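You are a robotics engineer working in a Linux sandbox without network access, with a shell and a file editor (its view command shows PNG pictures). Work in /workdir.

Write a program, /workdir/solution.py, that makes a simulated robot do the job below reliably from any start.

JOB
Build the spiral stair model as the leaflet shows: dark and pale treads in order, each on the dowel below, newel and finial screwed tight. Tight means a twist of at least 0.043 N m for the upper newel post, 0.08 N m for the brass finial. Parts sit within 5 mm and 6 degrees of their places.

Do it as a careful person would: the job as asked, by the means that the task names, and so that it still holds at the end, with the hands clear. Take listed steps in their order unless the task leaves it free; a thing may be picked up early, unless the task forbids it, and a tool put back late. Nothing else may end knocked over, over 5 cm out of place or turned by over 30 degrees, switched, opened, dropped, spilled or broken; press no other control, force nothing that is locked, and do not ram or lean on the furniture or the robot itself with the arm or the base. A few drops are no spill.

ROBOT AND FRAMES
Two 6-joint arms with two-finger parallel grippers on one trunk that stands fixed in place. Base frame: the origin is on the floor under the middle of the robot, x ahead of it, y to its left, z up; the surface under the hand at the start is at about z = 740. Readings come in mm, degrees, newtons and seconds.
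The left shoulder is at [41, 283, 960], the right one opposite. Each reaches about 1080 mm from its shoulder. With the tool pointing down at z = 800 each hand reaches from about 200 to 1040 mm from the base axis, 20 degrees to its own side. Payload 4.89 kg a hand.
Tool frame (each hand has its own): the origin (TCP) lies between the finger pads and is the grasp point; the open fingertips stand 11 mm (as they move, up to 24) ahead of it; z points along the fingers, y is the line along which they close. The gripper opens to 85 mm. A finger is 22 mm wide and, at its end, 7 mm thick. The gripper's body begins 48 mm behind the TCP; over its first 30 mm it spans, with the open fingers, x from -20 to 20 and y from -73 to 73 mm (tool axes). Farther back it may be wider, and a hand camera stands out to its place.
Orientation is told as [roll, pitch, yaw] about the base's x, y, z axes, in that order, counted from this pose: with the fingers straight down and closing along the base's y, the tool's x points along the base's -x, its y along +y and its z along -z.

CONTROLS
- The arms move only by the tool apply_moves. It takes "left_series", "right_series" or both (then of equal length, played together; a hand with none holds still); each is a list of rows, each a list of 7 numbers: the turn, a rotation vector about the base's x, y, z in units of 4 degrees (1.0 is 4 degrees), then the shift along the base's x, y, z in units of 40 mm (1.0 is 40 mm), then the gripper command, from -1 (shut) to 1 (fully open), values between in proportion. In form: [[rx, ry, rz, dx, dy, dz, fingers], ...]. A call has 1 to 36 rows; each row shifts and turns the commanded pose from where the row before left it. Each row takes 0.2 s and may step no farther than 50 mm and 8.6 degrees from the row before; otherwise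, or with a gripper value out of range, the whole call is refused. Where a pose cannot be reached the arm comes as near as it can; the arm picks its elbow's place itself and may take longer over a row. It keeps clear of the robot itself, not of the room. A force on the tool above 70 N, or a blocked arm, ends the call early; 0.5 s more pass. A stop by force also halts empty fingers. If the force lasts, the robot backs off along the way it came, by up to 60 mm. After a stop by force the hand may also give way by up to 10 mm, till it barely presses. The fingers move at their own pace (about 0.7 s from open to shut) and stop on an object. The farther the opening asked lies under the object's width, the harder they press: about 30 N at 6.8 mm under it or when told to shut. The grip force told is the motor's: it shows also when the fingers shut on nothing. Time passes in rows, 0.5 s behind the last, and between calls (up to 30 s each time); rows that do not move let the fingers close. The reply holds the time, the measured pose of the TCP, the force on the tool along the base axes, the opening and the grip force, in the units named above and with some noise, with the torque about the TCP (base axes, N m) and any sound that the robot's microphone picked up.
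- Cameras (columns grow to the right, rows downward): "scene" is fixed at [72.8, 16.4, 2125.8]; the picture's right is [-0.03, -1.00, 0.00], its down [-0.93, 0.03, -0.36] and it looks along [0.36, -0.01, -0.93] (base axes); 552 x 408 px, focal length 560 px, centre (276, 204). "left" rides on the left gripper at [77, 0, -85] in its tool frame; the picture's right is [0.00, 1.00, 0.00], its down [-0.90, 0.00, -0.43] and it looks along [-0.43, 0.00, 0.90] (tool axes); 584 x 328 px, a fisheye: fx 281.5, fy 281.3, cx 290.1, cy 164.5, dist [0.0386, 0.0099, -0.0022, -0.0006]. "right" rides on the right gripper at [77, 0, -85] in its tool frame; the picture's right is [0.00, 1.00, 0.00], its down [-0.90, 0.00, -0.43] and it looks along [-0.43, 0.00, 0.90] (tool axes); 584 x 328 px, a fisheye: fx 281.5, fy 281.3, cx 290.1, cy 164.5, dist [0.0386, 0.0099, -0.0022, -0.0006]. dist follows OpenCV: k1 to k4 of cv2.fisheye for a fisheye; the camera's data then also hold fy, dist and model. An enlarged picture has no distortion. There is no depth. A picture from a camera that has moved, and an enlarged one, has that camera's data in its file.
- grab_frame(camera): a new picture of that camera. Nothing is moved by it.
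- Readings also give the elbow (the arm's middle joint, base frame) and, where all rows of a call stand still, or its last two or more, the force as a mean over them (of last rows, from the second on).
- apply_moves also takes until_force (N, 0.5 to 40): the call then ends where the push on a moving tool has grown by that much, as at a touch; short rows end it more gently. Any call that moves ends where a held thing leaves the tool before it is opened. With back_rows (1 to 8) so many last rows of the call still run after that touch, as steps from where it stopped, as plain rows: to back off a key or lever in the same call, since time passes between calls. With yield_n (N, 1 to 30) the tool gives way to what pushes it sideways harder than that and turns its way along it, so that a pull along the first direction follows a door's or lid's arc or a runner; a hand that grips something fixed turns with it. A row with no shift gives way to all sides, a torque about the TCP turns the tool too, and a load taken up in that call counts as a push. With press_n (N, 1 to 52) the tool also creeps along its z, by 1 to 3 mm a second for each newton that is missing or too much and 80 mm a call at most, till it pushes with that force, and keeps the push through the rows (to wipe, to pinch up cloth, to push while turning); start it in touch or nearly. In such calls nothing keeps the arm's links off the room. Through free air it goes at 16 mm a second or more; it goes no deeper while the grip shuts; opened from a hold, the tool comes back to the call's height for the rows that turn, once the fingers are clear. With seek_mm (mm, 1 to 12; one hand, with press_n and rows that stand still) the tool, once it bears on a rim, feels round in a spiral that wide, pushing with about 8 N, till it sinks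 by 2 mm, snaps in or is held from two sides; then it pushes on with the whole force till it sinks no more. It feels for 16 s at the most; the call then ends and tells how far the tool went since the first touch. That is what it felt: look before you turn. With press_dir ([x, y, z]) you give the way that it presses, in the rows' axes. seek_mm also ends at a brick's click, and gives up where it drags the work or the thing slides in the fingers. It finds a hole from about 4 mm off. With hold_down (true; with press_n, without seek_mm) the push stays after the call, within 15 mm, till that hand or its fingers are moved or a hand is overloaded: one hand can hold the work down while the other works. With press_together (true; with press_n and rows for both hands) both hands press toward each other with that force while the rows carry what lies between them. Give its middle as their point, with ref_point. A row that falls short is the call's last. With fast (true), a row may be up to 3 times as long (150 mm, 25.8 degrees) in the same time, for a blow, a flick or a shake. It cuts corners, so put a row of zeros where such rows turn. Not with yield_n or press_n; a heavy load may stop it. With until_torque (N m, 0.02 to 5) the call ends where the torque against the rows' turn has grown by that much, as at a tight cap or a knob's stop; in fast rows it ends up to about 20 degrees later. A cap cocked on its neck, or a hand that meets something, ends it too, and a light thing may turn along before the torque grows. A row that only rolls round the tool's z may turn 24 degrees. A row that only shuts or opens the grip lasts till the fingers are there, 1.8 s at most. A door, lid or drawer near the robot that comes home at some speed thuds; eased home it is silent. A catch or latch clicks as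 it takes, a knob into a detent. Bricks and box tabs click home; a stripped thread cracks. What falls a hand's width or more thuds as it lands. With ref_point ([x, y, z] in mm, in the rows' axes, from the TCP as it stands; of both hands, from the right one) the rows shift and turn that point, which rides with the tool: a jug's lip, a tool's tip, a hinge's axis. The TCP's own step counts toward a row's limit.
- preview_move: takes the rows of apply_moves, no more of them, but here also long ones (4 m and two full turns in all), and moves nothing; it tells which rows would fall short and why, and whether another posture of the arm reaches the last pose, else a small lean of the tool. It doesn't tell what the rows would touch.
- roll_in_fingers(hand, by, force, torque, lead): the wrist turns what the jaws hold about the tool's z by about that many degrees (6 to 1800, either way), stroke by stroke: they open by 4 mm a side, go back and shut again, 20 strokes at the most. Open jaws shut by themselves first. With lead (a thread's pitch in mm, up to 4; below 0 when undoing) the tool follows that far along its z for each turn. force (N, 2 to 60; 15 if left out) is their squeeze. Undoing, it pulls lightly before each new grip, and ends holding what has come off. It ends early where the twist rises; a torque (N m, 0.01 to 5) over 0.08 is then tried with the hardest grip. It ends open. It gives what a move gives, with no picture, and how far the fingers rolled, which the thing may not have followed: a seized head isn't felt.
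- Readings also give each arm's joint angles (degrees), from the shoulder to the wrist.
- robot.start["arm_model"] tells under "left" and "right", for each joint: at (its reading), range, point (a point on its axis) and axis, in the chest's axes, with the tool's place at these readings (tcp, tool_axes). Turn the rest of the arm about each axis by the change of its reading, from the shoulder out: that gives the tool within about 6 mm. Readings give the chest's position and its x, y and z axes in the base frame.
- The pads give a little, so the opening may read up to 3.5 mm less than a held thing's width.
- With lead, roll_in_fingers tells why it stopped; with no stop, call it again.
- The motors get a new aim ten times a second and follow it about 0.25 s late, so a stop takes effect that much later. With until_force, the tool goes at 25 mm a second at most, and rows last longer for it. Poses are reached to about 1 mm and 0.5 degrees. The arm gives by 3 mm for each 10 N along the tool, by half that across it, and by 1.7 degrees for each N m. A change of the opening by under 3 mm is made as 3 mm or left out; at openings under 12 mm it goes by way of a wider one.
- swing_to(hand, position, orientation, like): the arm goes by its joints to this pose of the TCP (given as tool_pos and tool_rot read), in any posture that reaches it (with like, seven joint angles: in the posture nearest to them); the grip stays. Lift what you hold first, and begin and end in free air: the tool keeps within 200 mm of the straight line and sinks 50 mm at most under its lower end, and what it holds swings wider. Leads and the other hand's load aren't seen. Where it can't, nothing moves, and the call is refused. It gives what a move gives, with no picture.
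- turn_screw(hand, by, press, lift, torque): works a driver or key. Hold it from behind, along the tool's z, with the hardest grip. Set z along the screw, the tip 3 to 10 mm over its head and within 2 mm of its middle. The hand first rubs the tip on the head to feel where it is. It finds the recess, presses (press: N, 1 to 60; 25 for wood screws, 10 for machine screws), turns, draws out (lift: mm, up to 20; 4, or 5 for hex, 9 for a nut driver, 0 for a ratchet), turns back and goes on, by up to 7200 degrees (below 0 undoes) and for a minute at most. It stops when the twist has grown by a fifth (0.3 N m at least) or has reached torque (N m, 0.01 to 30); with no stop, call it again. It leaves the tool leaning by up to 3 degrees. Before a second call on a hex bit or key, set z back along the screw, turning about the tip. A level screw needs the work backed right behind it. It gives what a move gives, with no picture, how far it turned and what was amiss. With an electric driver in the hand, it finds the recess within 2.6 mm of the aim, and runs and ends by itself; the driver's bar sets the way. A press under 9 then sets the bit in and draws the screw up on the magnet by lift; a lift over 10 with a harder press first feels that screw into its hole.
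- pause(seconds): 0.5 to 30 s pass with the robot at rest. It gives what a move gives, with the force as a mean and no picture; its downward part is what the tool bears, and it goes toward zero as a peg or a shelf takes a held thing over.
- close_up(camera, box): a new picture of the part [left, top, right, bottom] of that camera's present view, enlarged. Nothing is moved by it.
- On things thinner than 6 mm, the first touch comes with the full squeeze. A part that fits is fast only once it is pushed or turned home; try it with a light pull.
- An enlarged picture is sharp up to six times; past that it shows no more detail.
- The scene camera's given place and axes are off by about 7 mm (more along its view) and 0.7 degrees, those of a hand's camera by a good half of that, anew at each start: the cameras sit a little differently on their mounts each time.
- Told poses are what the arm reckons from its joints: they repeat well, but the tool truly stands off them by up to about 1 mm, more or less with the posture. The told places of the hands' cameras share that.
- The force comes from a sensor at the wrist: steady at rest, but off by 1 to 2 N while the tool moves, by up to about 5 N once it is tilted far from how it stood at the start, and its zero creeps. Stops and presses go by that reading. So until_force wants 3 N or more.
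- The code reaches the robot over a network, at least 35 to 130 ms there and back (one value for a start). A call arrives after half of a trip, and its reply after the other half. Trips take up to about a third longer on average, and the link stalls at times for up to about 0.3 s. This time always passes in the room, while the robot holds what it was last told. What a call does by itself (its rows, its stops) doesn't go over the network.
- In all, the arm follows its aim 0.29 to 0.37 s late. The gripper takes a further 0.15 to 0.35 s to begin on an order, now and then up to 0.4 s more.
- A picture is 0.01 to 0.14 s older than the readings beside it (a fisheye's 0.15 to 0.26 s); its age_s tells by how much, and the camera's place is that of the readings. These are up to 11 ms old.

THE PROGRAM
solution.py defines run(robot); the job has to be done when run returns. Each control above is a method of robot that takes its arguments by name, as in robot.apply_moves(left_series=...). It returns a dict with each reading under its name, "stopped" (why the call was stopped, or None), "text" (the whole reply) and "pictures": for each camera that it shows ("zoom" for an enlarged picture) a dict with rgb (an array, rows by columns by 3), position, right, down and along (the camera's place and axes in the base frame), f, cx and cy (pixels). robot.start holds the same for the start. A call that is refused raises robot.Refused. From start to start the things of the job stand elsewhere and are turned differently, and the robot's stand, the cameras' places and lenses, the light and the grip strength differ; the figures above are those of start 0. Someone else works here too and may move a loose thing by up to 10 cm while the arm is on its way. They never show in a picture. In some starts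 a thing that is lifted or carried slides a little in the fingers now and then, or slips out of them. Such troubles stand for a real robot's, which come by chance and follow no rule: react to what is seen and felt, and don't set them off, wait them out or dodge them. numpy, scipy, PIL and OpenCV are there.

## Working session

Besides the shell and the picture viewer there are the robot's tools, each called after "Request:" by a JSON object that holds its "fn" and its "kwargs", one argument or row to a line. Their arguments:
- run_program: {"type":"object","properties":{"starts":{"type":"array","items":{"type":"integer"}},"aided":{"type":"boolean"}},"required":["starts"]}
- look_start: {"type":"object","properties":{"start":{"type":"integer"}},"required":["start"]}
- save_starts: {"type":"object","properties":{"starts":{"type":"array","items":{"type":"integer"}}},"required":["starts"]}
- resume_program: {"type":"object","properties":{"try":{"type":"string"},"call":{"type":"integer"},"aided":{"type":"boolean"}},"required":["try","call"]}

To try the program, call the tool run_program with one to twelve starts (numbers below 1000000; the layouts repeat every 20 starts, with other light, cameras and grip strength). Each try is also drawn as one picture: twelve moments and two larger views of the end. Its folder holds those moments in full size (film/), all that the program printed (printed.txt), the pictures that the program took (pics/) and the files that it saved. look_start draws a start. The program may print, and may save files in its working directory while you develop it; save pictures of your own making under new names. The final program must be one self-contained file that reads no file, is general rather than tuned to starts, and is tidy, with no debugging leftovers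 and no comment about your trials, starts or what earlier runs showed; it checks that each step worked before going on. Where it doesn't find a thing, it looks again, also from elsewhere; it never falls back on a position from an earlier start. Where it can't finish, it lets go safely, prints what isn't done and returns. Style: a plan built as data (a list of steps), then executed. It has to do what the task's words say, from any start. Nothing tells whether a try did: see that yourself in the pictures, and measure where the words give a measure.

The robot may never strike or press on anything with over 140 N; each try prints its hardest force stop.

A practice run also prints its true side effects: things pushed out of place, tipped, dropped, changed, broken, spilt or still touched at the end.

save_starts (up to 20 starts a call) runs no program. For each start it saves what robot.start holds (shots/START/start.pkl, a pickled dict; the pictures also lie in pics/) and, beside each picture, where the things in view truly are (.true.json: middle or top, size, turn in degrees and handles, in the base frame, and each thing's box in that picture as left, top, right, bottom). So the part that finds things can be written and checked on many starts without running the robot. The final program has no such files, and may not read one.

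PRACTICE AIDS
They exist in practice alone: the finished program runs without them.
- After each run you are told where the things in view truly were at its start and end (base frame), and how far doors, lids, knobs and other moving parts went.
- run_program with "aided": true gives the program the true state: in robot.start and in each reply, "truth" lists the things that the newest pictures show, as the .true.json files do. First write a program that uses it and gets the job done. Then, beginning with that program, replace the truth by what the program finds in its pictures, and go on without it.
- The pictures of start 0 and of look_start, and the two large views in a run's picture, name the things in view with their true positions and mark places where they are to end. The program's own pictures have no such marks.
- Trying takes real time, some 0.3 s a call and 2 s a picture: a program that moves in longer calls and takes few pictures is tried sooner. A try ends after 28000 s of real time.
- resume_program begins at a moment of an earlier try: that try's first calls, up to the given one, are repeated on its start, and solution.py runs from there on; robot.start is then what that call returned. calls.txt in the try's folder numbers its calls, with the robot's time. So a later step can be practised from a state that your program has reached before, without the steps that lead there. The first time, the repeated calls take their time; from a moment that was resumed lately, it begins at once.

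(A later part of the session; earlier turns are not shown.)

Request:
{"fn": "run_program", "kwargs": {
  "starts": [126,127,128,129,130,131,132,133,134,135,136,137]
}}

```text
start 126: the program ran to its end; ended at 620 s after 166 calls; force stops 0; side effects: none; picture: runs/022_start126/film.png
truly, at the start (base frame, mm): stair model plinth middle [651.0, 101.0, 810.0], turned -93.0 degrees; dark stair tread middle [665.0, 428.0, 751.0], turned -100.0 degrees; pale stair tread middle [665.0, 292.0, 751.0], turned -163.0 degrees; pale stair tread middle [660.0, -81.0, 751.0], turned -92.0 degrees; pale stair tread middle [874.0, 67.0, 751.0], turned 1.0 degrees; dark stair tread middle [811.0, -254.0, 751.0], turned 144.0 degrees; pale stair tread middle [767.0, 505.0, 751.0], turned -135.0 degrees; pale stair tread middle [487.0, -5.0, 751.0], turned 87.0 degrees; pale stair tread middle [439.0, 240.0, 751.0], turned -72.0 degrees; dark stair tread middle [587.0, -98.0, 751.0], turned -91.0 degrees; pale stair tread middle [941.0, -119.0, 751.0], turned 169.0 degrees; pale stair tread middle [522.0, 431.0, 751.0], turned -152.0 degrees; pale stair tread middle [619.0, -354.0, 751.0], turned 44.0 degrees; stair landing middle [797.0, 306.0, 769.0], turned 91.0 degrees; brass collar middle [716.0, -57.0, 746.0], turned 16.0 degrees; upper newel post middle [820.0, -50.0, 807.0], turned -90.0 degrees
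truly, at the end (base frame, mm): stair model plinth middle [651.0, 101.0, 810.0], turned -93.0 degrees; dark stair tread middle [665.0, 428.0, 751.0], turned -100.0 degrees; pale stair tread middle [665.0, 292.0, 751.0], turned -163.0 degrees; pale stair tread middle [660.0, -81.0, 751.0], turned -92.0 degrees; pale stair tread middle [874.0, 67.0, 751.0], turned 1.0 degrees; dark stair tread middle [811.0, -254.0, 751.0], turned 144.0 degrees; pale stair tread middle [767.0, 505.0, 751.0], turned -135.0 degrees; pale stair tread middle [487.0, -5.0, 751.0], turned 87.0 degrees; pale stair tread middle [439.0, 240.0, 751.0], turned -72.0 degrees; dark stair tread middle [587.0, -98.0, 751.0], turned -91.0 degrees; pale stair tread middle [941.0, -119.0, 751.0], turned 169.0 degrees; pale stair tread middle [522.0, 431.0, 751.0], turned -152.0 degrees; pale stair tread middle [619.0, -354.0, 751.0], turned 44.0 degrees; stair landing middle [797.0, 306.0, 769.0], turned 91.0 degrees; brass collar middle [716.0, -57.0, 746.0], turned 16.0 degrees; upper newel post middle [651.0, 101.0, 934.0], turned -86.0 degrees

start 127: the program ran to its end; ended at 622 s after 159 calls; force stops 0; side effects: none; picture: runs/022_start127/film.png
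truly, at the start (base frame, mm): stair model plinth middle [750.0, -108.0, 810.0], turned 6.0 degrees; dark stair tread middle [692.0, 259.0, 751.0], turned 74.0 degrees; pale stair tread middle [558.0, 47.0, 751.0], turned 174.0 degrees; pale stair tread middle [493.0, -397.0, 751.0], turned -80.0 degrees; pale stair tread middle [784.0, 89.0, 751.0], turned 92.0 degrees; dark stair tread middle [574.0, -347.0, 751.0], turned -85.0 degrees; pale stair tread middle [820.0, 297.0, 751.0], turned -32.0 degrees; pale stair tread middle [1011.0, -449.0, 751.0], turned 149.0 degrees; pale stair tread middle [684.0, 73.0, 751.0], turned -68.0 degrees; dark stair tread middle [580.0, -167.0, 751.0], turned -51.0 degrees; pale stair tread middle [818.0, -386.0, 751.0], turned -97.0 degrees; pale stair tread middle [490.0, 171.0, 751.0], turned -102.0 degrees; pale stair tread middle [726.0, -318.0, 751.0], turned 96.0 degrees; stair landing middle [866.0, 98.0, 769.0], turned 94.0 degrees; brass collar middle [604.0, -557.0, 746.0], turned -171.0 degrees; upper newel post middle [870.0, -250.0, 807.0], turned -90.0 degrees
truly, at the end (base frame, mm): stair model plinth middle [750.0, -108.0, 810.0], turned 5.0 degrees; dark stair tread middle [692.0, 259.0, 751.0], turned 74.0 degrees; pale stair tread middle [558.0, 47.0, 751.0], turned 174.0 degrees; pale stair tread middle [493.0, -397.0, 751.0], turned -80.0 degrees; pale stair tread middle [784.0, 89.0, 751.0], turned 92.0 degrees; dark stair tread middle [574.0, -347.0, 751.0], turned -85.0 degrees; pale stair tread middle [820.0, 297.0, 751.0], turned -32.0 degrees; pale stair tread middle [1011.0, -449.0, 751.0], turned 149.0 degrees; pale stair tread middle [684.0, 73.0, 751.0], turned -68.0 degrees; dark stair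 tread middle [580.0, -167.0, 751.0], turned -51.0 degrees; pale stair tread middle [818.0, -386.0, 751.0], turned -97.0 degrees; pale stair tread middle [490.0, 171.0, 751.0], turned -102.0 degrees; pale stair tread middle [726.0, -318.0, 751.0], turned 96.0 degrees; stair landing middle [866.0, 98.0, 769.0], turned 94.0 degrees; brass collar middle [604.0, -557.0, 746.0], turned -171.0 degrees; upper newel post middle [750.0, -108.0, 934.0], turned -85.0 degrees

start 128: the program ran to its end; ended at 858 s after 289 calls; force stops 0; side effects: none; picture: runs/022_start128/film.png
truly, at the start (base frame, mm): stair model plinth middle [552.0, 9.0, 810.0], turned 177.0 degrees; dark stair tread middle [342.0, 290.0, 751.0], turned 93.0 degrees; pale stair tread middle [706.0, 203.0, 751.0], turned 29.0 degrees; pale stair tread middle [851.0, -81.0, 751.0], turned -91.0 degrees; pale stair tread middle [760.0, 350.0, 751.0], turned 88.0 degrees; dark stair tread middle [356.0, -297.0, 751.0], turned 133.0 degrees; pale stair tread middle [696.0, 357.0, 751.0], turned 96.0 degrees; pale stair tread middle [703.0, -258.0, 751.0], turned 99.0 degrees; pale stair tread middle [536.0, 217.0, 751.0], turned 59.0 degrees; dark stair tread middle [478.0, -198.0, 751.0], turned -96.0 degrees; pale stair tread middle [540.0, -367.0, 751.0], turned -129.0 degrees; pale stair tread middle [531.0, 390.0, 751.0], turned -51.0 degrees; pale stair tread middle [871.0, -371.0, 751.0], turned 76.0 degrees; stair landing middle [753.0, -17.0, 769.0], turned -111.0 degrees; brass collar middle [765.0, -271.0, 746.0], turned -144.0 degrees; upper newel post middle [770.0, -150.0, 807.0], turned -90.0 degrees
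truly, at the end (base frame, mm): stair model plinth middle [552.0, 9.0, 810.0], turned 177.0 degrees; dark stair tread middle [342.0, 290.0, 751.0], turned 93.0 degrees; pale stair tread middle [706.0, 203.0, 751.0], turned 29.0 degrees; pale stair tread middle [851.0, -81.0, 751.0], turned -91.0 degrees; pale stair tread middle [760.0, 350.0, 751.0], turned 88.0 degrees; dark stair tread middle [356.0, -297.0, 751.0], turned 133.0 degrees; pale stair tread middle [696.0, 357.0, 751.0], turned 96.0 degrees; pale stair tread middle [703.0, -258.0, 751.0], turned 99.0 degrees; pale stair tread middle [536.0, 217.0, 751.0], turned 59.0 degrees; dark stair tread middle [478.0, -198.0, 751.0], turned -96.0 degrees; pale stair tread middle [540.0, -367.0, 751.0], turned -129.0 degrees; pale stair tread middle [531.0, 390.0, 751.0], turned -51.0 degrees; pale stair tread middle [871.0, -371.0, 751.0], turned 76.0 degrees; stair landing middle [753.0, -17.0, 769.0], turned -111.0 degrees; brass collar middle [765.0, -271.0, 746.0], turned -144.0 degrees; upper newel post middle [552.0, 9.0, 934.0], turned -87.0 degrees
the finial part does not sit in its place; looking again
no finial part is to be had; looking again
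no finial part is to be had; looking again
no finial part is to be had; looking again

start 129: the program ran to its end; ended at 645 s after 163 calls; force stops 0; side effects: none; picture: runs/022_start129/film.png
truly, at the start (base frame, mm): stair model plinth middle [600.0, 9.0, 810.0], turned -87.0 degrees; dark stair tread middle [465.0, 303.0, 751.0], turned 110.0 degrees; pale stair tread middle [608.0, 395.0, 751.0], turned -141.0 degrees; pale stair tread middle [396.0, -32.0, 751.0], turned -70.0 degrees; pale stair tread middle [690.0, 183.0, 751.0], turned 90.0 degrees; dark stair tread middle [488.0, -415.0, 751.0], turned -158.0 degrees; pale stair tread middle [752.0, 364.0, 751.0], turned -132.0 degrees; pale stair tread middle [667.0, -391.0, 751.0], turned 86.0 degrees; pale stair tread middle [615.0, 181.0, 751.0], turned 82.0 degrees; dark stair tread middle [666.0, -189.0, 751.0], turned 69.0 degrees; pale stair tread middle [371.0, 107.0, 751.0], turned 122.0 degrees; pale stair tread middle [621.0, 300.0, 751.0], turned -4.0 degrees; pale stair tread middle [775.0, -326.0, 751.0], turned -12.0 degrees; stair landing middle [762.0, 182.0, 769.0], turned 90.0 degrees; brass collar middle [794.0, 46.0, 746.0], turned 22.0 degrees; upper newel post middle [770.0, -150.0, 807.0], turned -90.0 degrees
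truly, at the end (base frame, mm): stair model plinth middle [600.0, 9.0, 810.0], turned -87.0 degrees; dark stair tread middle [465.0, 303.0, 751.0], turned 110.0 degrees; pale stair tread middle [608.0, 395.0, 751.0], turned -141.0 degrees; pale stair tread middle [396.0, -32.0, 751.0], turned -70.0 degrees; pale stair tread middle [690.0, 183.0, 751.0], turned 90.0 degrees; dark stair tread middle [488.0, -415.0, 751.0], turned -158.0 degrees; pale stair tread middle [752.0, 364.0, 751.0], turned -132.0 degrees; pale stair tread middle [667.0, -391.0, 751.0], turned 86.0 degrees; pale stair tread middle [615.0, 181.0, 751.0], turned 82.0 degrees; dark stair tread middle [666.0, -189.0, 751.0], turned 69.0 degrees; pale stair tread middle [371.0, 107.0, 751.0], turned 122.0 degrees; pale stair tread middle [621.0, 300.0, 751.0], turned -4.0 degrees; pale stair tread middle [775.0, -326.0, 751.0], turned -12.0 degrees; stair landing middle [762.0, 182.0, 769.0], turned 90.0 degrees; brass collar middle [794.0, 46.0, 746.0], turned 22.0 degrees; upper newel post middle [600.0, 9.0, 934.0], turned -85.0 degrees

start 130: the program ran to its end; ended at 468 s after 163 calls; force stops 0; side effects: none; picture: runs/022_start130/film.png
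truly, at the start (base frame, mm): stair model plinth middle [582.0, -54.0, 810.0], turned -95.0 degrees; dark stair tread middle [587.0, 343.0, 751.0], turned -91.0 degrees; pale stair tread middle [618.0, 169.0, 751.0], turned -89.0 degrees; pale stair tread middle [796.0, -133.0, 751.0], turned -37.0 degrees; pale stair tread middle [419.0, 140.0, 751.0], turned -90.0 degrees; dark stair tread middle [532.0, -274.0, 751.0], turned -92.0 degrees; pale stair tread middle [740.0, 232.0, 751.0], turned -11.0 degrees; pale stair tread middle [653.0, -230.0, 751.0], turned -47.0 degrees; pale stair tread middle [687.0, 342.0, 751.0], turned 2.0 degrees; dark stair tread middle [433.0, -266.0, 751.0], turned 66.0 degrees; pale stair tread middle [911.0, -333.0, 751.0], turned 94.0 degrees; pale stair tread middle [448.0, 325.0, 751.0], turned -27.0 degrees; pale stair tread middle [654.0, -416.0, 751.0], turned -76.0 degrees; stair landing middle [759.0, 99.0, 769.0], turned 102.0 degrees; brass collar middle [554.0, -493.0, 746.0], turned 101.0 degrees; upper newel post middle [770.0, -200.0, 807.0], turned -90.0 degrees
truly, at the end (base frame, mm): stair model plinth middle [582.0, -54.0, 810.0], turned -95.0 degrees; dark stair tread middle [587.0, 343.0, 751.0], turned -91.0 degrees; pale stair tread middle [618.0, 169.0, 751.0], turned -89.0 degrees; pale stair tread middle [796.0, -133.0, 751.0], turned -37.0 degrees; pale stair tread middle [419.0, 140.0, 751.0], turned -90.0 degrees; dark stair tread middle [532.0, -274.0, 751.0], turned -92.0 degrees; pale stair tread middle [740.0, 232.0, 751.0], turned -11.0 degrees; pale stair tread middle [653.0, -230.0, 751.0], turned -47.0 degrees; pale stair tread middle [687.0, 342.0, 751.0], turned 2.0 degrees; dark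 stair tread middle [433.0, -266.0, 751.0], turned 66.0 degrees; pale stair tread middle [911.0, -333.0, 751.0], turned 94.0 degrees; pale stair tread middle [448.0, 325.0, 751.0], turned -27.0 degrees; pale stair tread middle [654.0, -416.0, 751.0], turned -76.0 degrees; stair landing middle [759.0, 99.0, 769.0], turned 102.0 degrees; brass collar middle [554.0, -493.0, 746.0], turned 101.0 degrees; upper newel post middle [582.0, -54.0, 934.0], turned -98.0 degrees

start 131: the program ran to its end; ended at 996 s after 396 calls; force stops 0; side effects: none; picture: runs/022_start131/film.png
truly, at the start (base frame, mm): stair model plinth middle [613.0, 59.0, 810.0], turned -87.0 degrees; dark stair tread middle [546.0, 331.0, 751.0], turned 95.0 degrees; pale stair tread middle [423.0, 360.0, 751.0], turned -47.0 degrees; pale stair tread middle [775.0, -196.0, 751.0], turned 79.0 degrees; pale stair tread middle [684.0, 235.0, 751.0], turned 76.0 degrees; dark stair tread middle [636.0, -160.0, 751.0], turned 160.0 degrees; pale stair tread middle [666.0, 418.0, 751.0], turned 165.0 degrees; pale stair tread middle [631.0, -268.0, 751.0], turned -89.0 degrees; pale stair tread middle [608.0, 252.0, 751.0], turned 90.0 degrees; dark stair tread middle [422.0, -47.0, 751.0], turned -173.0 degrees; pale stair tread middle [860.0, -65.0, 751.0], turned -100.0 degrees; pale stair tread middle [434.0, 241.0, 751.0], turned -175.0 degrees; pale stair tread middle [548.0, -306.0, 751.0], turned 102.0 degrees; stair landing middle [764.0, 240.0, 769.0], turned 89.0 degrees; brass collar middle [959.0, -239.0, 746.0], turned -180.0 degrees; upper newel post middle [770.0, -100.0, 807.0], turned -90.0 degrees
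truly, at the end (base frame, mm): stair model plinth middle [613.0, 59.0, 810.0], turned -87.0 degrees; dark stair tread middle [546.0, 331.0, 751.0], turned 95.0 degrees; pale stair tread middle [423.0, 360.0, 751.0], turned -47.0 degrees; pale stair tread middle [775.0, -196.0, 751.0], turned 79.0 degrees; pale stair tread middle [684.0, 235.0, 751.0], turned 76.0 degrees; dark stair tread middle [636.0, -160.0, 751.0], turned 160.0 degrees; pale stair tread middle [666.0, 418.0, 751.0], turned 165.0 degrees; pale stair tread middle [631.0, -268.0, 751.0], turned -89.0 degrees; pale stair tread middle [608.0, 252.0, 751.0], turned 90.0 degrees; dark stair tread middle [340.0, -65.0, 751.0], turned 177.0 degrees; pale stair tread middle [860.0, -65.0, 751.0], turned -100.0 degrees; pale stair tread middle [434.0, 241.0, 751.0], turned -175.0 degrees; pale stair tread middle [548.0, -306.0, 751.0], turned 102.0 degrees; stair landing middle [764.0, 240.0, 769.0], turned 89.0 degrees; brass collar middle [959.0, -239.0, 746.0], turned -180.0 degrees; upper newel post middle [613.0, 59.0, 934.0], turned 76.0 degrees
the left hand was stopped on its way; looking again
the post part does not come tight; looking again
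the left hand was stopped on its way; looking again

start 132: the program ran to its end; ended at 687 s after 261 calls; force stops 0; side effects: none; picture: runs/022_start132/film.png
truly, at the start (base frame, mm): stair model plinth middle [622.0, -115.0, 810.0], turned -90.0 degrees; dark stair tread middle [626.0, 227.0, 751.0], turned 92.0 degrees; pale stair tread middle [460.0, -1.0, 751.0], turned -99.0 degrees; pale stair tread middle [589.0, -329.0, 751.0], turned -41.0 degrees; pale stair tread middle [798.0, -109.0, 751.0], turned -9.0 degrees; dark stair tread middle [456.0, -387.0, 751.0], turned -92.0 degrees; pale stair tread middle [720.0, 268.0, 751.0], turned -49.0 degrees; pale stair tread middle [658.0, -475.0, 751.0], turned -67.0 degrees; pale stair tread middle [608.0, 43.0, 751.0], turned -177.0 degrees; dark stair tread middle [428.0, -145.0, 751.0], turned -86.0 degrees; pale stair tread middle [760.0, -452.0, 751.0], turned -88.0 degrees; pale stair tread middle [526.0, 269.0, 751.0], turned 117.0 degrees; pale stair tread middle [923.0, -179.0, 751.0], turned 84.0 degrees; stair landing middle [745.0, 91.0, 769.0], turned 93.0 degrees; brass collar middle [538.0, -417.0, 746.0], turned -100.0 degrees; upper newel post middle [770.0, -250.0, 807.0], turned -90.0 degrees
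truly, at the end (base frame, mm): stair model plinth middle [622.0, -115.0, 810.0], turned -90.0 degrees; dark stair tread middle [626.0, 227.0, 751.0], turned 92.0 degrees; pale stair tread middle [460.0, -1.0, 751.0], turned -99.0 degrees; pale stair tread middle [589.0, -329.0, 751.0], turned -41.0 degrees; pale stair tread middle [798.0, -109.0, 751.0], turned -9.0 degrees; dark stair tread middle [456.0, -387.0, 751.0], turned -92.0 degrees; pale stair tread middle [720.0, 268.0, 751.0], turned -49.0 degrees; pale stair tread middle [658.0, -475.0, 751.0], turned -67.0 degrees; pale stair tread middle [608.0, 43.0, 751.0], turned -177.0 degrees; dark stair tread middle [428.0, -145.0, 751.0], turned -86.0 degrees; pale stair tread middle [760.0, -452.0, 751.0], turned -88.0 degrees; pale stair tread middle [525.0, 270.0, 751.0], turned 117.0 degrees; pale stair tread middle [923.0, -179.0, 751.0], turned 84.0 degrees; stair landing middle [745.0, 91.0, 769.0], turned 93.0 degrees; brass collar middle [538.0, -417.0, 746.0], turned -100.0 degrees; upper newel post middle [622.0, -115.0, 934.0], turned 104.0 degrees
the post part slipped out; looking again
the left hand was stopped on its way; looking again

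start 133: the program ran to its end; ended at 798 s after 254 calls; force stops 0; side effects: none; picture: runs/022_start133/film.png
truly, at the start (base frame, mm): stair model plinth middle [573.0, -3.0, 810.0], turned 95.0 degrees; dark stair tread middle [455.0, 188.0, 751.0], turned 85.0 degrees; pale stair tread middle [593.0, 172.0, 751.0], turned 87.0 degrees; pale stair tread middle [738.0, -221.0, 751.0], turned -94.0 degrees; pale stair tread middle [734.0, -21.0, 751.0], turned 86.0 degrees; dark stair tread middle [581.0, -422.0, 751.0], turned 106.0 degrees; pale stair tread middle [738.0, 436.0, 751.0], turned 108.0 degrees; pale stair tread middle [811.0, 27.0, 751.0], turned -77.0 degrees; pale stair tread middle [725.0, 121.0, 751.0], turned 98.0 degrees; dark stair tread middle [589.0, -194.0, 751.0], turned 120.0 degrees; pale stair tread middle [903.0, -331.0, 751.0], turned -73.0 degrees; pale stair tread middle [532.0, 362.0, 751.0], turned 84.0 degrees; pale stair tread middle [630.0, -300.0, 751.0], turned 4.0 degrees; stair landing middle [777.0, 267.0, 769.0], turned 103.0 degrees; brass collar middle [739.0, -398.0, 746.0], turned 16.0 degrees; upper newel post middle [820.0, -150.0, 807.0], turned -90.0 degrees
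truly, at the end (base frame, mm): stair model plinth middle [573.0, -3.0, 810.0], turned 95.0 degrees; dark stair tread middle [455.0, 188.0, 751.0], turned 85.0 degrees; pale stair tread middle [593.0, 172.0, 751.0], turned 87.0 degrees; pale stair tread middle [738.0, -221.0, 751.0], turned -94.0 degrees; pale stair tread middle [734.0, -21.0, 751.0], turned 86.0 degrees; dark stair tread middle [581.0, -422.0, 751.0], turned 106.0 degrees; pale stair tread middle [738.0, 436.0, 751.0], turned 108.0 degrees; pale stair tread middle [811.0, 27.0, 751.0], turned -77.0 degrees; pale stair tread middle [725.0, 121.0, 751.0], turned 98.0 degrees; dark stair tread middle [589.0, -194.0, 751.0], turned 120.0 degrees; pale stair tread middle [903.0, -331.0, 751.0], turned -73.0 degrees; pale stair tread middle [532.0, 362.0, 751.0], turned 84.0 degrees; pale stair tread middle [630.0, -300.0, 751.0], turned 4.0 degrees; stair landing middle [777.0, 267.0, 769.0], turned 103.0 degrees; brass collar middle [739.0, -398.0, 746.0], turned 16.0 degrees; upper newel post middle [573.0, -3.0, 934.0], turned -85.0 degrees
the fingers met something at the finial part; looking again

start 134: the program ran to its end; ended at 576 s after 261 calls; force stops 0; side effects: none; picture: runs/022_start134/film.png
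truly, at the start (base frame, mm): stair model plinth middle [681.0, 42.0, 810.0], turned -95.0 degrees; dark stair tread middle [703.0, 395.0, 751.0], turned 77.0 degrees; pale stair tread middle [470.0, 110.0, 751.0], turned 144.0 degrees; pale stair tread middle [686.0, -191.0, 751.0], turned 46.0 degrees; pale stair tread middle [677.0, 229.0, 751.0], turned 85.0 degrees; dark stair tread middle [379.0, -211.0, 751.0], turned 153.0 degrees; pale stair tread middle [368.0, 155.0, 751.0], turned -86.0 degrees; pale stair tread middle [679.0, -326.0, 751.0], turned -71.0 degrees; pale stair tread middle [526.0, 257.0, 751.0], turned 122.0 degrees; dark stair tread middle [497.0, -77.0, 751.0], turned 135.0 degrees; pale stair tread middle [849.0, 8.0, 751.0], turned 68.0 degrees; pale stair tread middle [447.0, 405.0, 751.0], turned -82.0 degrees; pale stair tread middle [884.0, -172.0, 751.0], turned 4.0 degrees; stair landing middle [754.0, 245.0, 769.0], turned 90.0 degrees; brass collar middle [807.0, -349.0, 746.0], turned 55.0 degrees; upper newel post middle [770.0, -100.0, 807.0], turned -90.0 degrees
truly, at the end (base frame, mm): stair model plinth middle [681.0, 42.0, 810.0], turned -95.0 degrees; dark stair tread middle [703.0, 395.0, 751.0], turned 77.0 degrees; pale stair tread middle [569.0, -440.0, 751.0], turned 1.0 degrees; pale stair tread middle [686.0, -191.0, 751.0], turned 46.0 degrees; pale stair tread middle [645.0, 30.0, 791.0], turned -161.0 degrees; dark stair tread middle [379.0, -211.0, 751.0], turned 153.0 degrees; pale stair tread middle [372.0, 158.0, 751.0], turned -86.0 degrees; pale stair tread middle [679.0, -326.0, 751.0], turned -71.0 degrees; pale stair tread middle [526.0, 257.0, 751.0], turned 122.0 degrees; dark stair tread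 middle [497.0, -77.0, 751.0], turned 135.0 degrees; pale stair tread middle [643.0, 46.0, 775.0], turned 175.0 degrees; pale stair tread middle [447.0, 405.0, 751.0], turned -82.0 degrees; pale stair tread middle [884.0, -172.0, 751.0], turned 4.0 degrees; stair landing middle [754.0, 245.0, 769.0], turned 90.0 degrees; brass collar middle [807.0, -349.0, 746.0], turned 55.0 degrees; upper newel post middle [770.0, -100.0, 807.0], turned -90.0 degrees

start 135: the program ran to its end; ended at 470 s after 226 calls; force stops 0; side effects: none; picture: runs/022_start135/film.png
truly, at the start (base frame, mm): stair model plinth middle [563.0, -62.0, 810.0], turned -178.0 degrees; dark stair tread middle [588.0, 314.0, 751.0], turned 89.0 degrees; pale stair tread middle [462.0, 208.0, 751.0], turned 93.0 degrees; pale stair tread middle [661.0, -215.0, 751.0], turned -162.0 degrees; pale stair tread middle [739.0, -48.0, 751.0], turned -45.0 degrees; dark stair tread middle [415.0, -392.0, 751.0], turned 125.0 degrees; pale stair tread middle [680.0, 287.0, 751.0], turned -106.0 degrees; pale stair tread middle [778.0, -416.0, 751.0], turned 61.0 degrees; pale stair tread middle [573.0, 124.0, 751.0], turned -175.0 degrees; dark stair tread middle [483.0, -239.0, 751.0], turned 123.0 degrees; pale stair tread middle [872.0, -217.0, 751.0], turned -139.0 degrees; pale stair tread middle [457.0, 342.0, 751.0], turned 143.0 degrees; pale stair tread middle [642.0, -334.0, 751.0], turned -120.0 degrees; stair landing middle [745.0, 132.0, 769.0], turned 95.0 degrees; brass collar middle [721.0, -289.0, 746.0], turned -133.0 degrees; upper newel post middle [770.0, -200.0, 807.0], turned -90.0 degrees
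truly, at the end (base frame, mm): stair model plinth middle [563.0, -62.0, 810.0], turned -178.0 degrees; dark stair tread middle [588.0, 314.0, 751.0], turned 89.0 degrees; pale stair tread middle [465.0, 212.0, 751.0], turned 93.0 degrees; pale stair tread middle [546.0, -28.0, 791.0], turned 116.0 degrees; pale stair tread middle [562.0, -24.0, 775.0], turned 92.0 degrees; dark stair tread middle [415.0, -392.0, 751.0], turned 125.0 degrees; pale stair tread middle [680.0, 287.0, 751.0], turned -106.0 degrees; pale stair tread middle [778.0, -416.0, 751.0], turned 61.0 degrees; pale stair tread middle [482.0, 359.0, 765.0], turned 9.0 degrees; dark stair tread middle [483.0, -239.0, 751.0], turned 123.0 degrees; pale stair tread middle [872.0, -217.0, 751.0], turned -139.0 degrees; pale stair tread middle [456.0, 342.0, 751.0], turned 142.0 degrees; pale stair tread middle [642.0, -334.0, 751.0], turned -120.0 degrees; stair landing middle [745.0, 132.0, 769.0], turned 95.0 degrees; brass collar middle [721.0, -289.0, 746.0], turned -133.0 degrees; upper newel post middle [770.0, -200.0, 807.0], turned -90.0 degrees

start 136: the program ran to its end; ended at 530 s after 241 calls; force stops 0; side effects: none; picture: runs/022_start136/film.png
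truly, at the start (base frame, mm): stair model plinth middle [726.0, -85.0, 810.0], turned 168.0 degrees; dark stair tread middle [714.0, 273.0, 751.0], turned 82.0 degrees; pale stair tread middle [639.0, 175.0, 751.0], turned -87.0 degrees; pale stair tread middle [958.0, -47.0, 751.0], turned 171.0 degrees; pale stair tread middle [813.0, 269.0, 751.0], turned 73.0 degrees; dark stair tread middle [470.0, -314.0, 751.0], turned -88.0 degrees; pale stair tread middle [483.0, 148.0, 751.0], turned -86.0 degrees; pale stair tread middle [838.0, -359.0, 751.0], turned 99.0 degrees; pale stair tread middle [750.0, 129.0, 751.0], turned 101.0 degrees; dark stair tread middle [514.0, -54.0, 751.0], turned -149.0 degrees; pale stair tread middle [960.0, -165.0, 751.0], turned 176.0 degrees; pale stair tread middle [491.0, 322.0, 751.0], turned -14.0 degrees; pale stair tread middle [617.0, -305.0, 751.0], turned 59.0 degrees; stair landing middle [849.0, 118.0, 769.0], turned -84.0 degrees; brass collar middle [786.0, -245.0, 746.0], turned -146.0 degrees; upper newel post middle [870.0, -200.0, 807.0], turned -90.0 degrees
truly, at the end (base frame, mm): stair model plinth middle [726.0, -85.0, 810.0], turned 168.0 degrees; dark stair tread middle [714.0, 273.0, 751.0], turned 82.0 degrees; pale stair tread middle [643.0, 178.0, 751.0], turned -87.0 degrees; pale stair tread middle [408.0, -161.0, 751.0], turned 0.0 degrees; pale stair tread middle [813.0, 269.0, 751.0], turned 73.0 degrees; dark stair tread middle [470.0, -314.0, 751.0], turned -88.0 degrees; pale stair tread middle [671.0, -200.0, 751.0], turned -14.0 degrees; pale stair tread middle [838.0, -359.0, 751.0], turned 99.0 degrees; pale stair tread middle [735.0, -48.0, 775.0], turned 77.0 degrees; dark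 stair tread middle [514.0, -54.0, 751.0], turned -149.0 degrees; pale stair tread middle [960.0, -165.0, 751.0], turned 176.0 degrees; pale stair tread middle [491.0, 322.0, 751.0], turned -14.0 degrees; pale stair tread middle [719.0, -48.0, 791.0], turned 101.0 degrees; stair landing middle [849.0, 118.0, 769.0], turned -84.0 degrees; brass collar middle [786.0, -245.0, 746.0], turned -146.0 degrees; upper newel post middle [870.0, -200.0, 807.0], turned -90.0 degrees

start 137: the program ran to its end; ended at 565 s after 251 calls; force stops 0; side effects: none; picture: runs/022_start137/film.png
truly, at the start (base frame, mm): stair model plinth middle [636.0, 40.0, 810.0], turned -78.0 degrees; dark stair tread middle [564.0, 405.0, 751.0], turned 91.0 degrees; pale stair tread middle [392.0, -47.0, 751.0], turned -134.0 degrees; pale stair tread middle [854.0, -39.0, 751.0], turned -165.0 degrees; pale stair tread middle [683.0, 243.0, 751.0], turned 80.0 degrees; dark stair tread middle [500.0, -188.0, 751.0], turned -167.0 degrees; pale stair tread middle [661.0, 438.0, 751.0], turned -51.0 degrees; pale stair tread middle [927.0, -219.0, 751.0], turned -47.0 degrees; pale stair tread middle [574.0, 243.0, 751.0], turned 101.0 degrees; dark stair tread middle [667.0, -176.0, 751.0], turned 56.0 degrees; pale stair tread middle [741.0, -299.0, 751.0], turned 138.0 degrees; pale stair tread middle [406.0, 254.0, 751.0], turned 83.0 degrees; pale stair tread middle [354.0, -300.0, 751.0], turned 53.0 degrees; stair landing middle [764.0, 240.0, 769.0], turned 92.0 degrees; brass collar middle [758.0, -189.0, 746.0], turned 124.0 degrees; upper newel post middle [770.0, -100.0, 807.0], turned -90.0 degrees
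truly, at the end (base frame, mm): stair model plinth middle [636.0, 40.0, 810.0], turned -78.0 degrees; dark stair tread middle [564.0, 405.0, 751.0], turned 91.0 degrees; pale stair tread middle [509.0, -329.0, 751.0], turned 0.0 degrees; pale stair tread middle [854.0, -39.0, 751.0], turned -165.0 degrees; pale stair tread middle [599.0, 32.0, 775.0], turned -168.0 degrees; dark stair tread middle [500.0, -188.0, 751.0], turned -167.0 degrees; pale stair tread middle [661.0, 438.0, 751.0], turned -51.0 degrees; pale stair tread middle [927.0, -219.0, 751.0], turned -47.0 degrees; pale stair tread middle [606.0, 18.0, 791.0], turned -144.0 degrees; dark stair tread middle [667.0, -176.0, 751.0], turned 56.0 degrees; pale stair tread middle [741.0, -299.0, 751.0], turned 138.0 degrees; pale stair tread middle [406.0, 254.0, 751.0], turned 83.0 degrees; pale stair tread middle [354.0, -300.0, 751.0], turned 53.0 degrees; stair landing middle [764.0, 240.0, 769.0], turned 92.0 degrees; brass collar middle [758.0, -189.0, 746.0], turned 124.0 degrees; upper newel post middle [770.0, -100.0, 807.0], turned -90.0 degrees
the pale part slipped out; looking again
```

```bash
cd /workdir/runs; for s in 126 127 128 129 133; do d=022_start$s; echo "== $d"; cat $d/log.txt | cut -c1-150 | grep -v "^mount\|^standing\|^dowel \|^plinth\|^cal\|^flat\|^stock" | sed 's/the force on the tool changed by as much as was asked; the commanded/F/' | head -60; done
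```

```text
== 022_start126
brass collar [716.1 -56.9 751.7] [0.00 0.00 1.00] 1.00
brass finial [822.2 -111.5 751.2] [0.31 -0.95 -0.01] 0.96
post [-1.53 -1.12 -0.11] 0.05 1.00
inspect post [-0.43 -0.24 1.49] 1.74 0.66
grip right (0, 0, 0) 12.00
sight [0.62 1.21 -0.23] [-0.59 0.31 0.00] 1.00 newel [-0.56 -0.08] 0.63
stopped right ): F  [650.9 100.7 970.0] [2.50 2.20 0.40]
stopped right ): F  [651.0 100.8 970.0] [0.40 0.20 1.30]
stopped right ): F  [651.0 100.8 970.0] [0.30 0.00 0.90]
stopped right ): F  [651.0 100.8 970.0] [0.60 0.50 1.10]
caught [0.74 0.44 3.3]
roll [651.0 100.9 969.5] 360.00 None
roll [650.9 100.9 968.8] 360.00 None
roll [650.2 100.9 968.0] 360.00 None
roll [650.8 100.9 967.2] 360.00 None
roll [650.5 101.0 967.4] 1.00 the twist at the wrist rose to the torque asked for
tight 0.67
placed [0.73 0.23 -0.35] 0.00 0.06 0.99
inspect finial [0.07 0.12 -0.06] 0.32 0.81
grip right (11, 0, 60) 22.90
stopped right ): F  [496.1 -220.1 771.4] [0.80 1.30 -0.10]
stopped right ): F  [496.1 -220.1 771.4] [0.20 1.10 0.10]
stopped right ): F  [496.0 -220.1 771.4] [0.20 0.70 -0.10]
stopped right ): F  [496.0 -220.1 771.4] [0.10 1.40 -0.30]
put down [-0.55 0.17 -0.42]
inspect finial [0.03 0.91 -0.37] 0.07 0.56
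grip right (0, 0, 0) 22.50
sight [-0.26 1.26 -0.27] [0.03 -0.85 0.00] 0.76 newel [0.28 0.04] 0.62
stopped right ): F  [651.0 101.0 1021.8] [0.30 1.00 -1.20]
stopped right ): F  [651.1 101.1 1021.8] [0.20 0.30 1.40]
stopped right ): F  [651.1 101.1 1021.8] [0.40 0.40 1.30]
caught [0.01 0.13 6.1]
roll [650.9 101.2 1020.6] 360.00 None
roll [650.6 100.8 1020.2] 360.00 None
roll [650.6 100.9 1019.1] 360.00 None
roll [650.2 101.2 1018.8] 360.00 None
roll [650.7 100.9 1018.2] 360.00 None
roll [650.8 100.7 1017.3] 318.00 the twist at the wrist rose to the torque asked for
roll [650.6 100.8 1017.6] 1.00 the twist at the wrist rose to the torque asked for
tight 1.86
placed [0.07 0.09 0.18] -0.00 0.02 0.49
== state 2 t 612.00 call 161
== 022_start127
brass collar [605.4 -558.1 752.2] [-0.00 0.00 1.00] 1.00
brass finial [913.7 -153.6 751.1] [-0.79 -0.61 0.01] 0.99
post [-0.91 -0.51 0.64] 0.08 1.00
inspect post [-0.08 0.05 0.03] 0.64 0.75
grip right (0, 0, 0) 12.00
sight [0.80 -0.50 -1.14] [0.05 0.21 -0.00] 1.00 newel [-0.56 0.64] 0.63
stopped right ): F  [751.2 -107.8 970.2] [1.10 -1.00 -1.80]
stopped right ): F  [751.3 -107.8 970.2] [-0.30 -0.40 0.60]
caught [1.15 0.12 3.1]
roll [749.9 -107.4 968.8] 360.00 None
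roll [749.9 -107.8 967.9] 360.00 None
roll [750.1 -107.6 966.8] 360.00 None
roll [750.0 -108.1 965.9] 320.00 the twist at the wrist rose to the torque asked for
roll [750.9 -107.5 965.9] 1.00 the twist at the wrist rose to the torque asked for
tight -1.20
placed [0.50 0.09 -0.48] -0.00 0.05 0.99
inspect finial [-0.71 -0.33 -0.07] 0.76 0.64
grip right (13, 180, -30) 22.80
stopped right ): F  [499.3 -234.0 765.7] [3.2 0.20 -2.10]
stopped right ): F  [499.2 -234.1 765.7] [3.5 -0.10 -2.50]
stopped right ): F  [499.2 -234.1 765.7] [3.4 -0.40 -2.60]
put down [1.51 -1.23 0.75]
inspect finial [2.15 -2.23 -0.25] 0.03 0.66
grip right (0, -45, 0) 22.00
sight [0.65 -0.51 0.61] [-0.09 -0.27 0.00] 0.70 newel [0.40 0.16] 0.64
stopped right ): F  [750.9 -108.7 1021.3] [0.20 -0.20 0.00]
stopped right ): F  [750.9 -108.7 1021.3] [0.70 0.00 0.50]
stopped right ): F  [750.9 -108.7 1021.3] [0.60 -0.40 0.30]
caught [0.06 -0.02 6.5]
roll [750.2 -108.5 1020.7] 360.00 None
roll [750.8 -108.2 1019.6] 360.00 None
roll [750.5 -108.0 1018.8] 360.00 None
roll [750.1 -107.3 1018.3] 360.00 None
roll [749.8 -108.3 1018.3] 360.00 None
roll [750.0 -107.7 1017.5] 313.00 the twist at the wrist rose to the torque asked for
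roll [750.7 -107.7 1017.9] 7.00 the twist at the wrist rose to the torque asked for
tight 3.05
placed [-0.12 -0.27 0.48] 0.00 0.11 0.55
== state 2 t 614.10 call 154
== 022_start128
brass finial [648.7 -182.5 751.1] [-0.54 0.84 -0.00] 0.96
brass collar [765.7 -272.4 751.4] [0.00 0.00 1.00] 1.00
post [0.45 0.75 -0.04] 0.07 1.00
inspect post [-0.44 -0.00 1.08] 2.32 0.67
grip right (0, 0, 0) 12.00
sight [1.87 -1.58 -1.19] [0.08 0.37 -0.00] 0.97 newel [0.76 0.64] 0.65
stopped right ): F  [550.9 7.9 976.1] [0.30 -0.10 0.60]
stopped right ): F  [550.8 8.0 975.7] [0.90 0.50 -0.40]
stopped right ): F  [552.5 8.1 969.3] [4.9 2.70 -3.2]
   sink 1.97 [5.8 3.9 -2.46]
stopped right ): F  [552.6 8.1 969.3] [0.70 1.10 0.30]
caught [1.68 -0.01 1.98]
roll [552.4 8.5 968.4] 360.00 None
roll [552.8 8.3 967.9] 360.00 None
roll [551.9 8.3 967.5] 360.00 None
roll [552.5 8.4 967.1] 360.00 None
roll [552.7 8.3 966.9] 1.00 the twist at the wrist rose to the torque asked for
tight -0.43
placed [0.55 0.59 -1.24] 0.00 0.10 0.99
inspect finial [1.20 0.27 -0.03] 1.71 0.46
grip right (13, 180, -30) 22.80
stopped right ): F  [551.6 -233.3 763.1] [2.00 0.60 2.10]
put down [-1.11 -1.01 -1.71]
inspect finial [-1.11 -2.16 -0.69] 0.08 0.60
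grip right (0, -45, 0) 22.00
sight [0.13 -0.63 0.01] [-0.60 -0.50 -0.00] 0.65 newel [0.16 1.12] 0.63
stopped right ): F  [552.2 8.0 1020.9] [0.50 0.40 0.00]
stopped right ): F  [552.3 7.9 1020.9] [0.20 0.10 0.90]
stopped right ): F  [552.3 7.9 1020.9] [0.20 0.20 0.90]
stopped right ): F  [552.3 7.9 1020.8] [0.20 0.30 0.30]
caught [-0.06 -0.24 5.5]
roll [552.3 8.0 1019.5] 360.00 None
roll [552.3 8.0 1018.7] 360.00 None
roll [552.5 8.2 1018.0] 360.00 None
roll [552.4 8.5 1017.3] 360.00 None
roll [552.3 8.5 1016.6] 360.00 None
roll [552.9 8.4 1016.2] 309.00 the twist at the wrist rose to the torque asked for
roll [552.9 8.3 1016.1] 1.00 the twist at the wrist rose to the torque asked for
tight 0.81
placed [0.23 -0.68 -0.64] 0.00 0.10 0.42
!! TROUBLE the finial part does not sit in its place t 600.50
on newel? [-0.45 0.36 0.24] 0.07 0.53
brass collar [765.6 -272.4 751.3] [0.00 0.00 1.00] 1.00
!! TROUBLE no finial part is to be had t 663.40
brass collar [765.6 -272.6 751.5] [0.00 0.00 1.00] 1.00
!! TROUBLE no finial part is to be had t 757.00
brass collar [766.0 -272.5 751.7] [0.00 0.00 1.00] 1.00
!! TROUBLE no finial part is to be had t 850.50
== state 1 t 850.50 call 285
== 022_start129
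brass collar [793.4 46.8 751.6] [0.00 0.00 1.00] 1.00
brass finial [882.9 -64.0 751.1] [-0.78 -0.62 0.00] 0.98
post [-1.13 0.03 -0.09] 0.05 1.00
inspect post [0.04 0.19 0.25] 0.97 0.72
grip right (0, 0, 0) 11.80
sight [1.37 -0.35 -0.63] [0.25 0.27 -0.00] 0.97 newel [-0.92 0.04] 0.68
stopped right ): F  [598.4 8.4 969.2] [2.50 2.00 -2.30]
stopped right ): F  [598.4 8.5 969.2] [-0.20 0.00 0.80]
stopped right ): F  [598.5 8.5 969.2] [-0.10 -0.30 0.80]
stopped right ): F  [598.5 8.5 969.2] [-0.10 -0.30 0.70]
caught [1.31 -0.10 2.69]
roll [599.5 8.7 968.2] 360.00 None
roll [599.7 8.6 967.2] 360.00 None
roll [599.6 8.7 966.4] 360.00 None
roll [598.8 8.4 965.7] 360.00 None
roll [596.9 9.3 965.6] 1.00 the twist at the wrist rose to the torque asked for
tight -0.91
placed [0.53 0.03 -0.98] -0.00 0.06 0.99
inspect finial [0.00 1.10 -0.12] 0.72 0.73
grip left (13, 180, -30) 22.90
stopped left : F p [491.9 -220.5 764.8] [1.50 -1.20 1.40]
stopped left : F p [491.9 -220.5 764.8] [1.20 -1.40 1.90]
stopped left : F p [491.8 -220.5 764.8] [1.30 -1.50 1.60]
stopped left : F p [491.8 -220.5 764.8] [1.60 -1.50 1.80]
put down [-0.59 -0.80 0.09]
inspect finial [-1.50 -0.64 -0.93] 0.08 0.61
grip right (0, 0, 0) 22.60
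sight [-0.03 0.33 0.36] [-0.02 -0.13 -0.00] 0.72 newel [-0.08 -0.08] 0.69
stopped right ): F  [598.3 8.4 1020.3] [1.20 -0.30 1.20]
stopped right ): F  [598.3 8.4 1020.3] [0.90 -0.50 1.60]
caught [0.20 -0.14 5.5]
roll [599.3 8.8 1019.3] 360.00 None
roll [599.7 8.8 1017.9] 360.00 None
roll [600.1 8.8 1016.9] 360.00 None
roll [599.5 8.6 1015.6] 360.00 None
roll [599.9 9.0 1014.8] 360.00 None
roll [599.8 8.5 1013.8] 318.00 the twist at the wrist rose to the torque asked for
roll [598.1 8.8 1013.8] 6.00 the twist at the wrist rose to the torque asked for
tight -0.97
placed [0.32 -0.06 -0.51] -0.00 0.06 0.57
== state 2 t 636.00 call 158
== 022_start133
brass collar [738.5 -396.3 752.1] [-0.00 0.00 1.00] 1.00
brass finial [828.3 -113.0 751.2] [0.87 0.49 0.01] 1.00
post [-0.11 -0.14 0.15] 0.13 0.93
inspect post [-0.31 -0.02 1.06] 1.70 0.78
grip right (0, 0, 0) 12.00
sight [3.1 1.23 -1.86] [-0.01 0.84 -0.00] 1.00 newel [-0.08 0.40] 0.66
put down [0.10 0.27 -2.65]
post [0.57 0.23 -3.7] 0.16 1.00
inspect post [0.30 0.25 -0.63] 0.19 0.74
grip right (0, 0, 0) 12.00
sight [2.44 1.99 -0.71] [-0.20 0.88 0.00] 1.00 newel [-0.44 0.64] 0.65
stopped right ): F  [571.2 -3.2 970.4] [5.1 2.80 -2.60]
   sink 3.00 [5.1 2.39 -1.54]
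stopped right ): F  [571.3 -3.1 970.4] [-0.20 0.90 0.20]
stopped right ): F  [571.3 -3.1 970.4] [-0.30 0.70 0.40]
stopped right ): F  [571.3 -3.1 970.4] [-0.30 1.00 0.50]
caught [1.67 0.37 3.00]
roll [572.7 -3.2 969.5] 360.00 None
roll [572.9 -2.80 969.0] 360.00 None
roll [572.9 -2.80 968.4] 360.00 None
roll [572.4 -2.90 967.2] 360.00 None
roll [572.1 -2.60 967.1] 1.00 the twist at the wrist rose to the torque asked for
tight -0.36
placed [0.66 0.11 -0.57] 0.00 0.18 0.94
brass collar [738.4 -396.4 752.2] [-0.00 -0.00 1.00] 1.00
brass finial [827.9 -113.0 751.1] [0.87 0.50 0.01] 0.98
inspect finial [0.52 -0.17 -0.04] 0.83 0.90
stopped right ): F  [839.7 -107.0 785.4] [-0.60 0.00 1.30]
!! TROUBLE the fingers met something at the finial part t 419.40
brass collar [738.8 -396.6 752.0] [-0.00 0.00 1.00] 1.00
brass finial [828.0 -113.2 751.2] [0.87 0.49 0.01] 0.98
inspect finial [0.36 0.09 -0.05] 0.92 0.99
grip right (17.6, 90, 25) 35.30
stopped right ): F  [502.4 -213.2 768.7] [-1.50 0.20 -1.50]
stopped right ): F  [502.5 -213.1 768.7] [-1.50 -0.20 -0.90]
stopped right ): F  [502.4 -213.0 768.7] [-1.70 0.10 -0.60]
put down [-0.11 0.36 0.47]
inspect finial [0.07 0.45 -0.10] 0.51 0.92
grip right (11, 0, 60) 22.50
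put down [0.16 0.64 1.40]
inspect finial [0.29 1.58 -0.26] 0.02 0.64
grip right (0, 0, 0) 22.10
sight [0.21 1.62 0.04] [0.00 -0.08 -0.00] 0.76 newel [0.04 0.88] 0.67
stopped right ): F  [571.9 -3.00 1021.1] [-0.50 -0.30 0.60]
stopped right ): F  [571.9 -3.00 1021.1] [-0.60 -0.20 0.90]
stopped right ): F  [571.9 -3.00 1021.1] [-0.50 -0.10 0.60]
caught [0.18 0.14 6.0]
roll [572.8 -2.90 1020.4] 360.00 None
roll [572.5 -3.00 1020.0] 360.00 None
roll [572.9 -2.90 1019.2] 360.00 None
roll [572.8 -2.90 1018.3] 360.00 None
roll [572.0 -3.00 1016.8] 360.00 None
roll [573.1 -2.80 1015.2] 319.00 the twist at the wrist rose to the torque asked for
roll [571.9 -2.70 1015.3] 1.00 the twist at the wrist rose to the torque asked for
tight 0.18
placed [-0.48 -0.02 0.60] 0.00 0.13 0.51
== state 2 t 789.90 call 249
```

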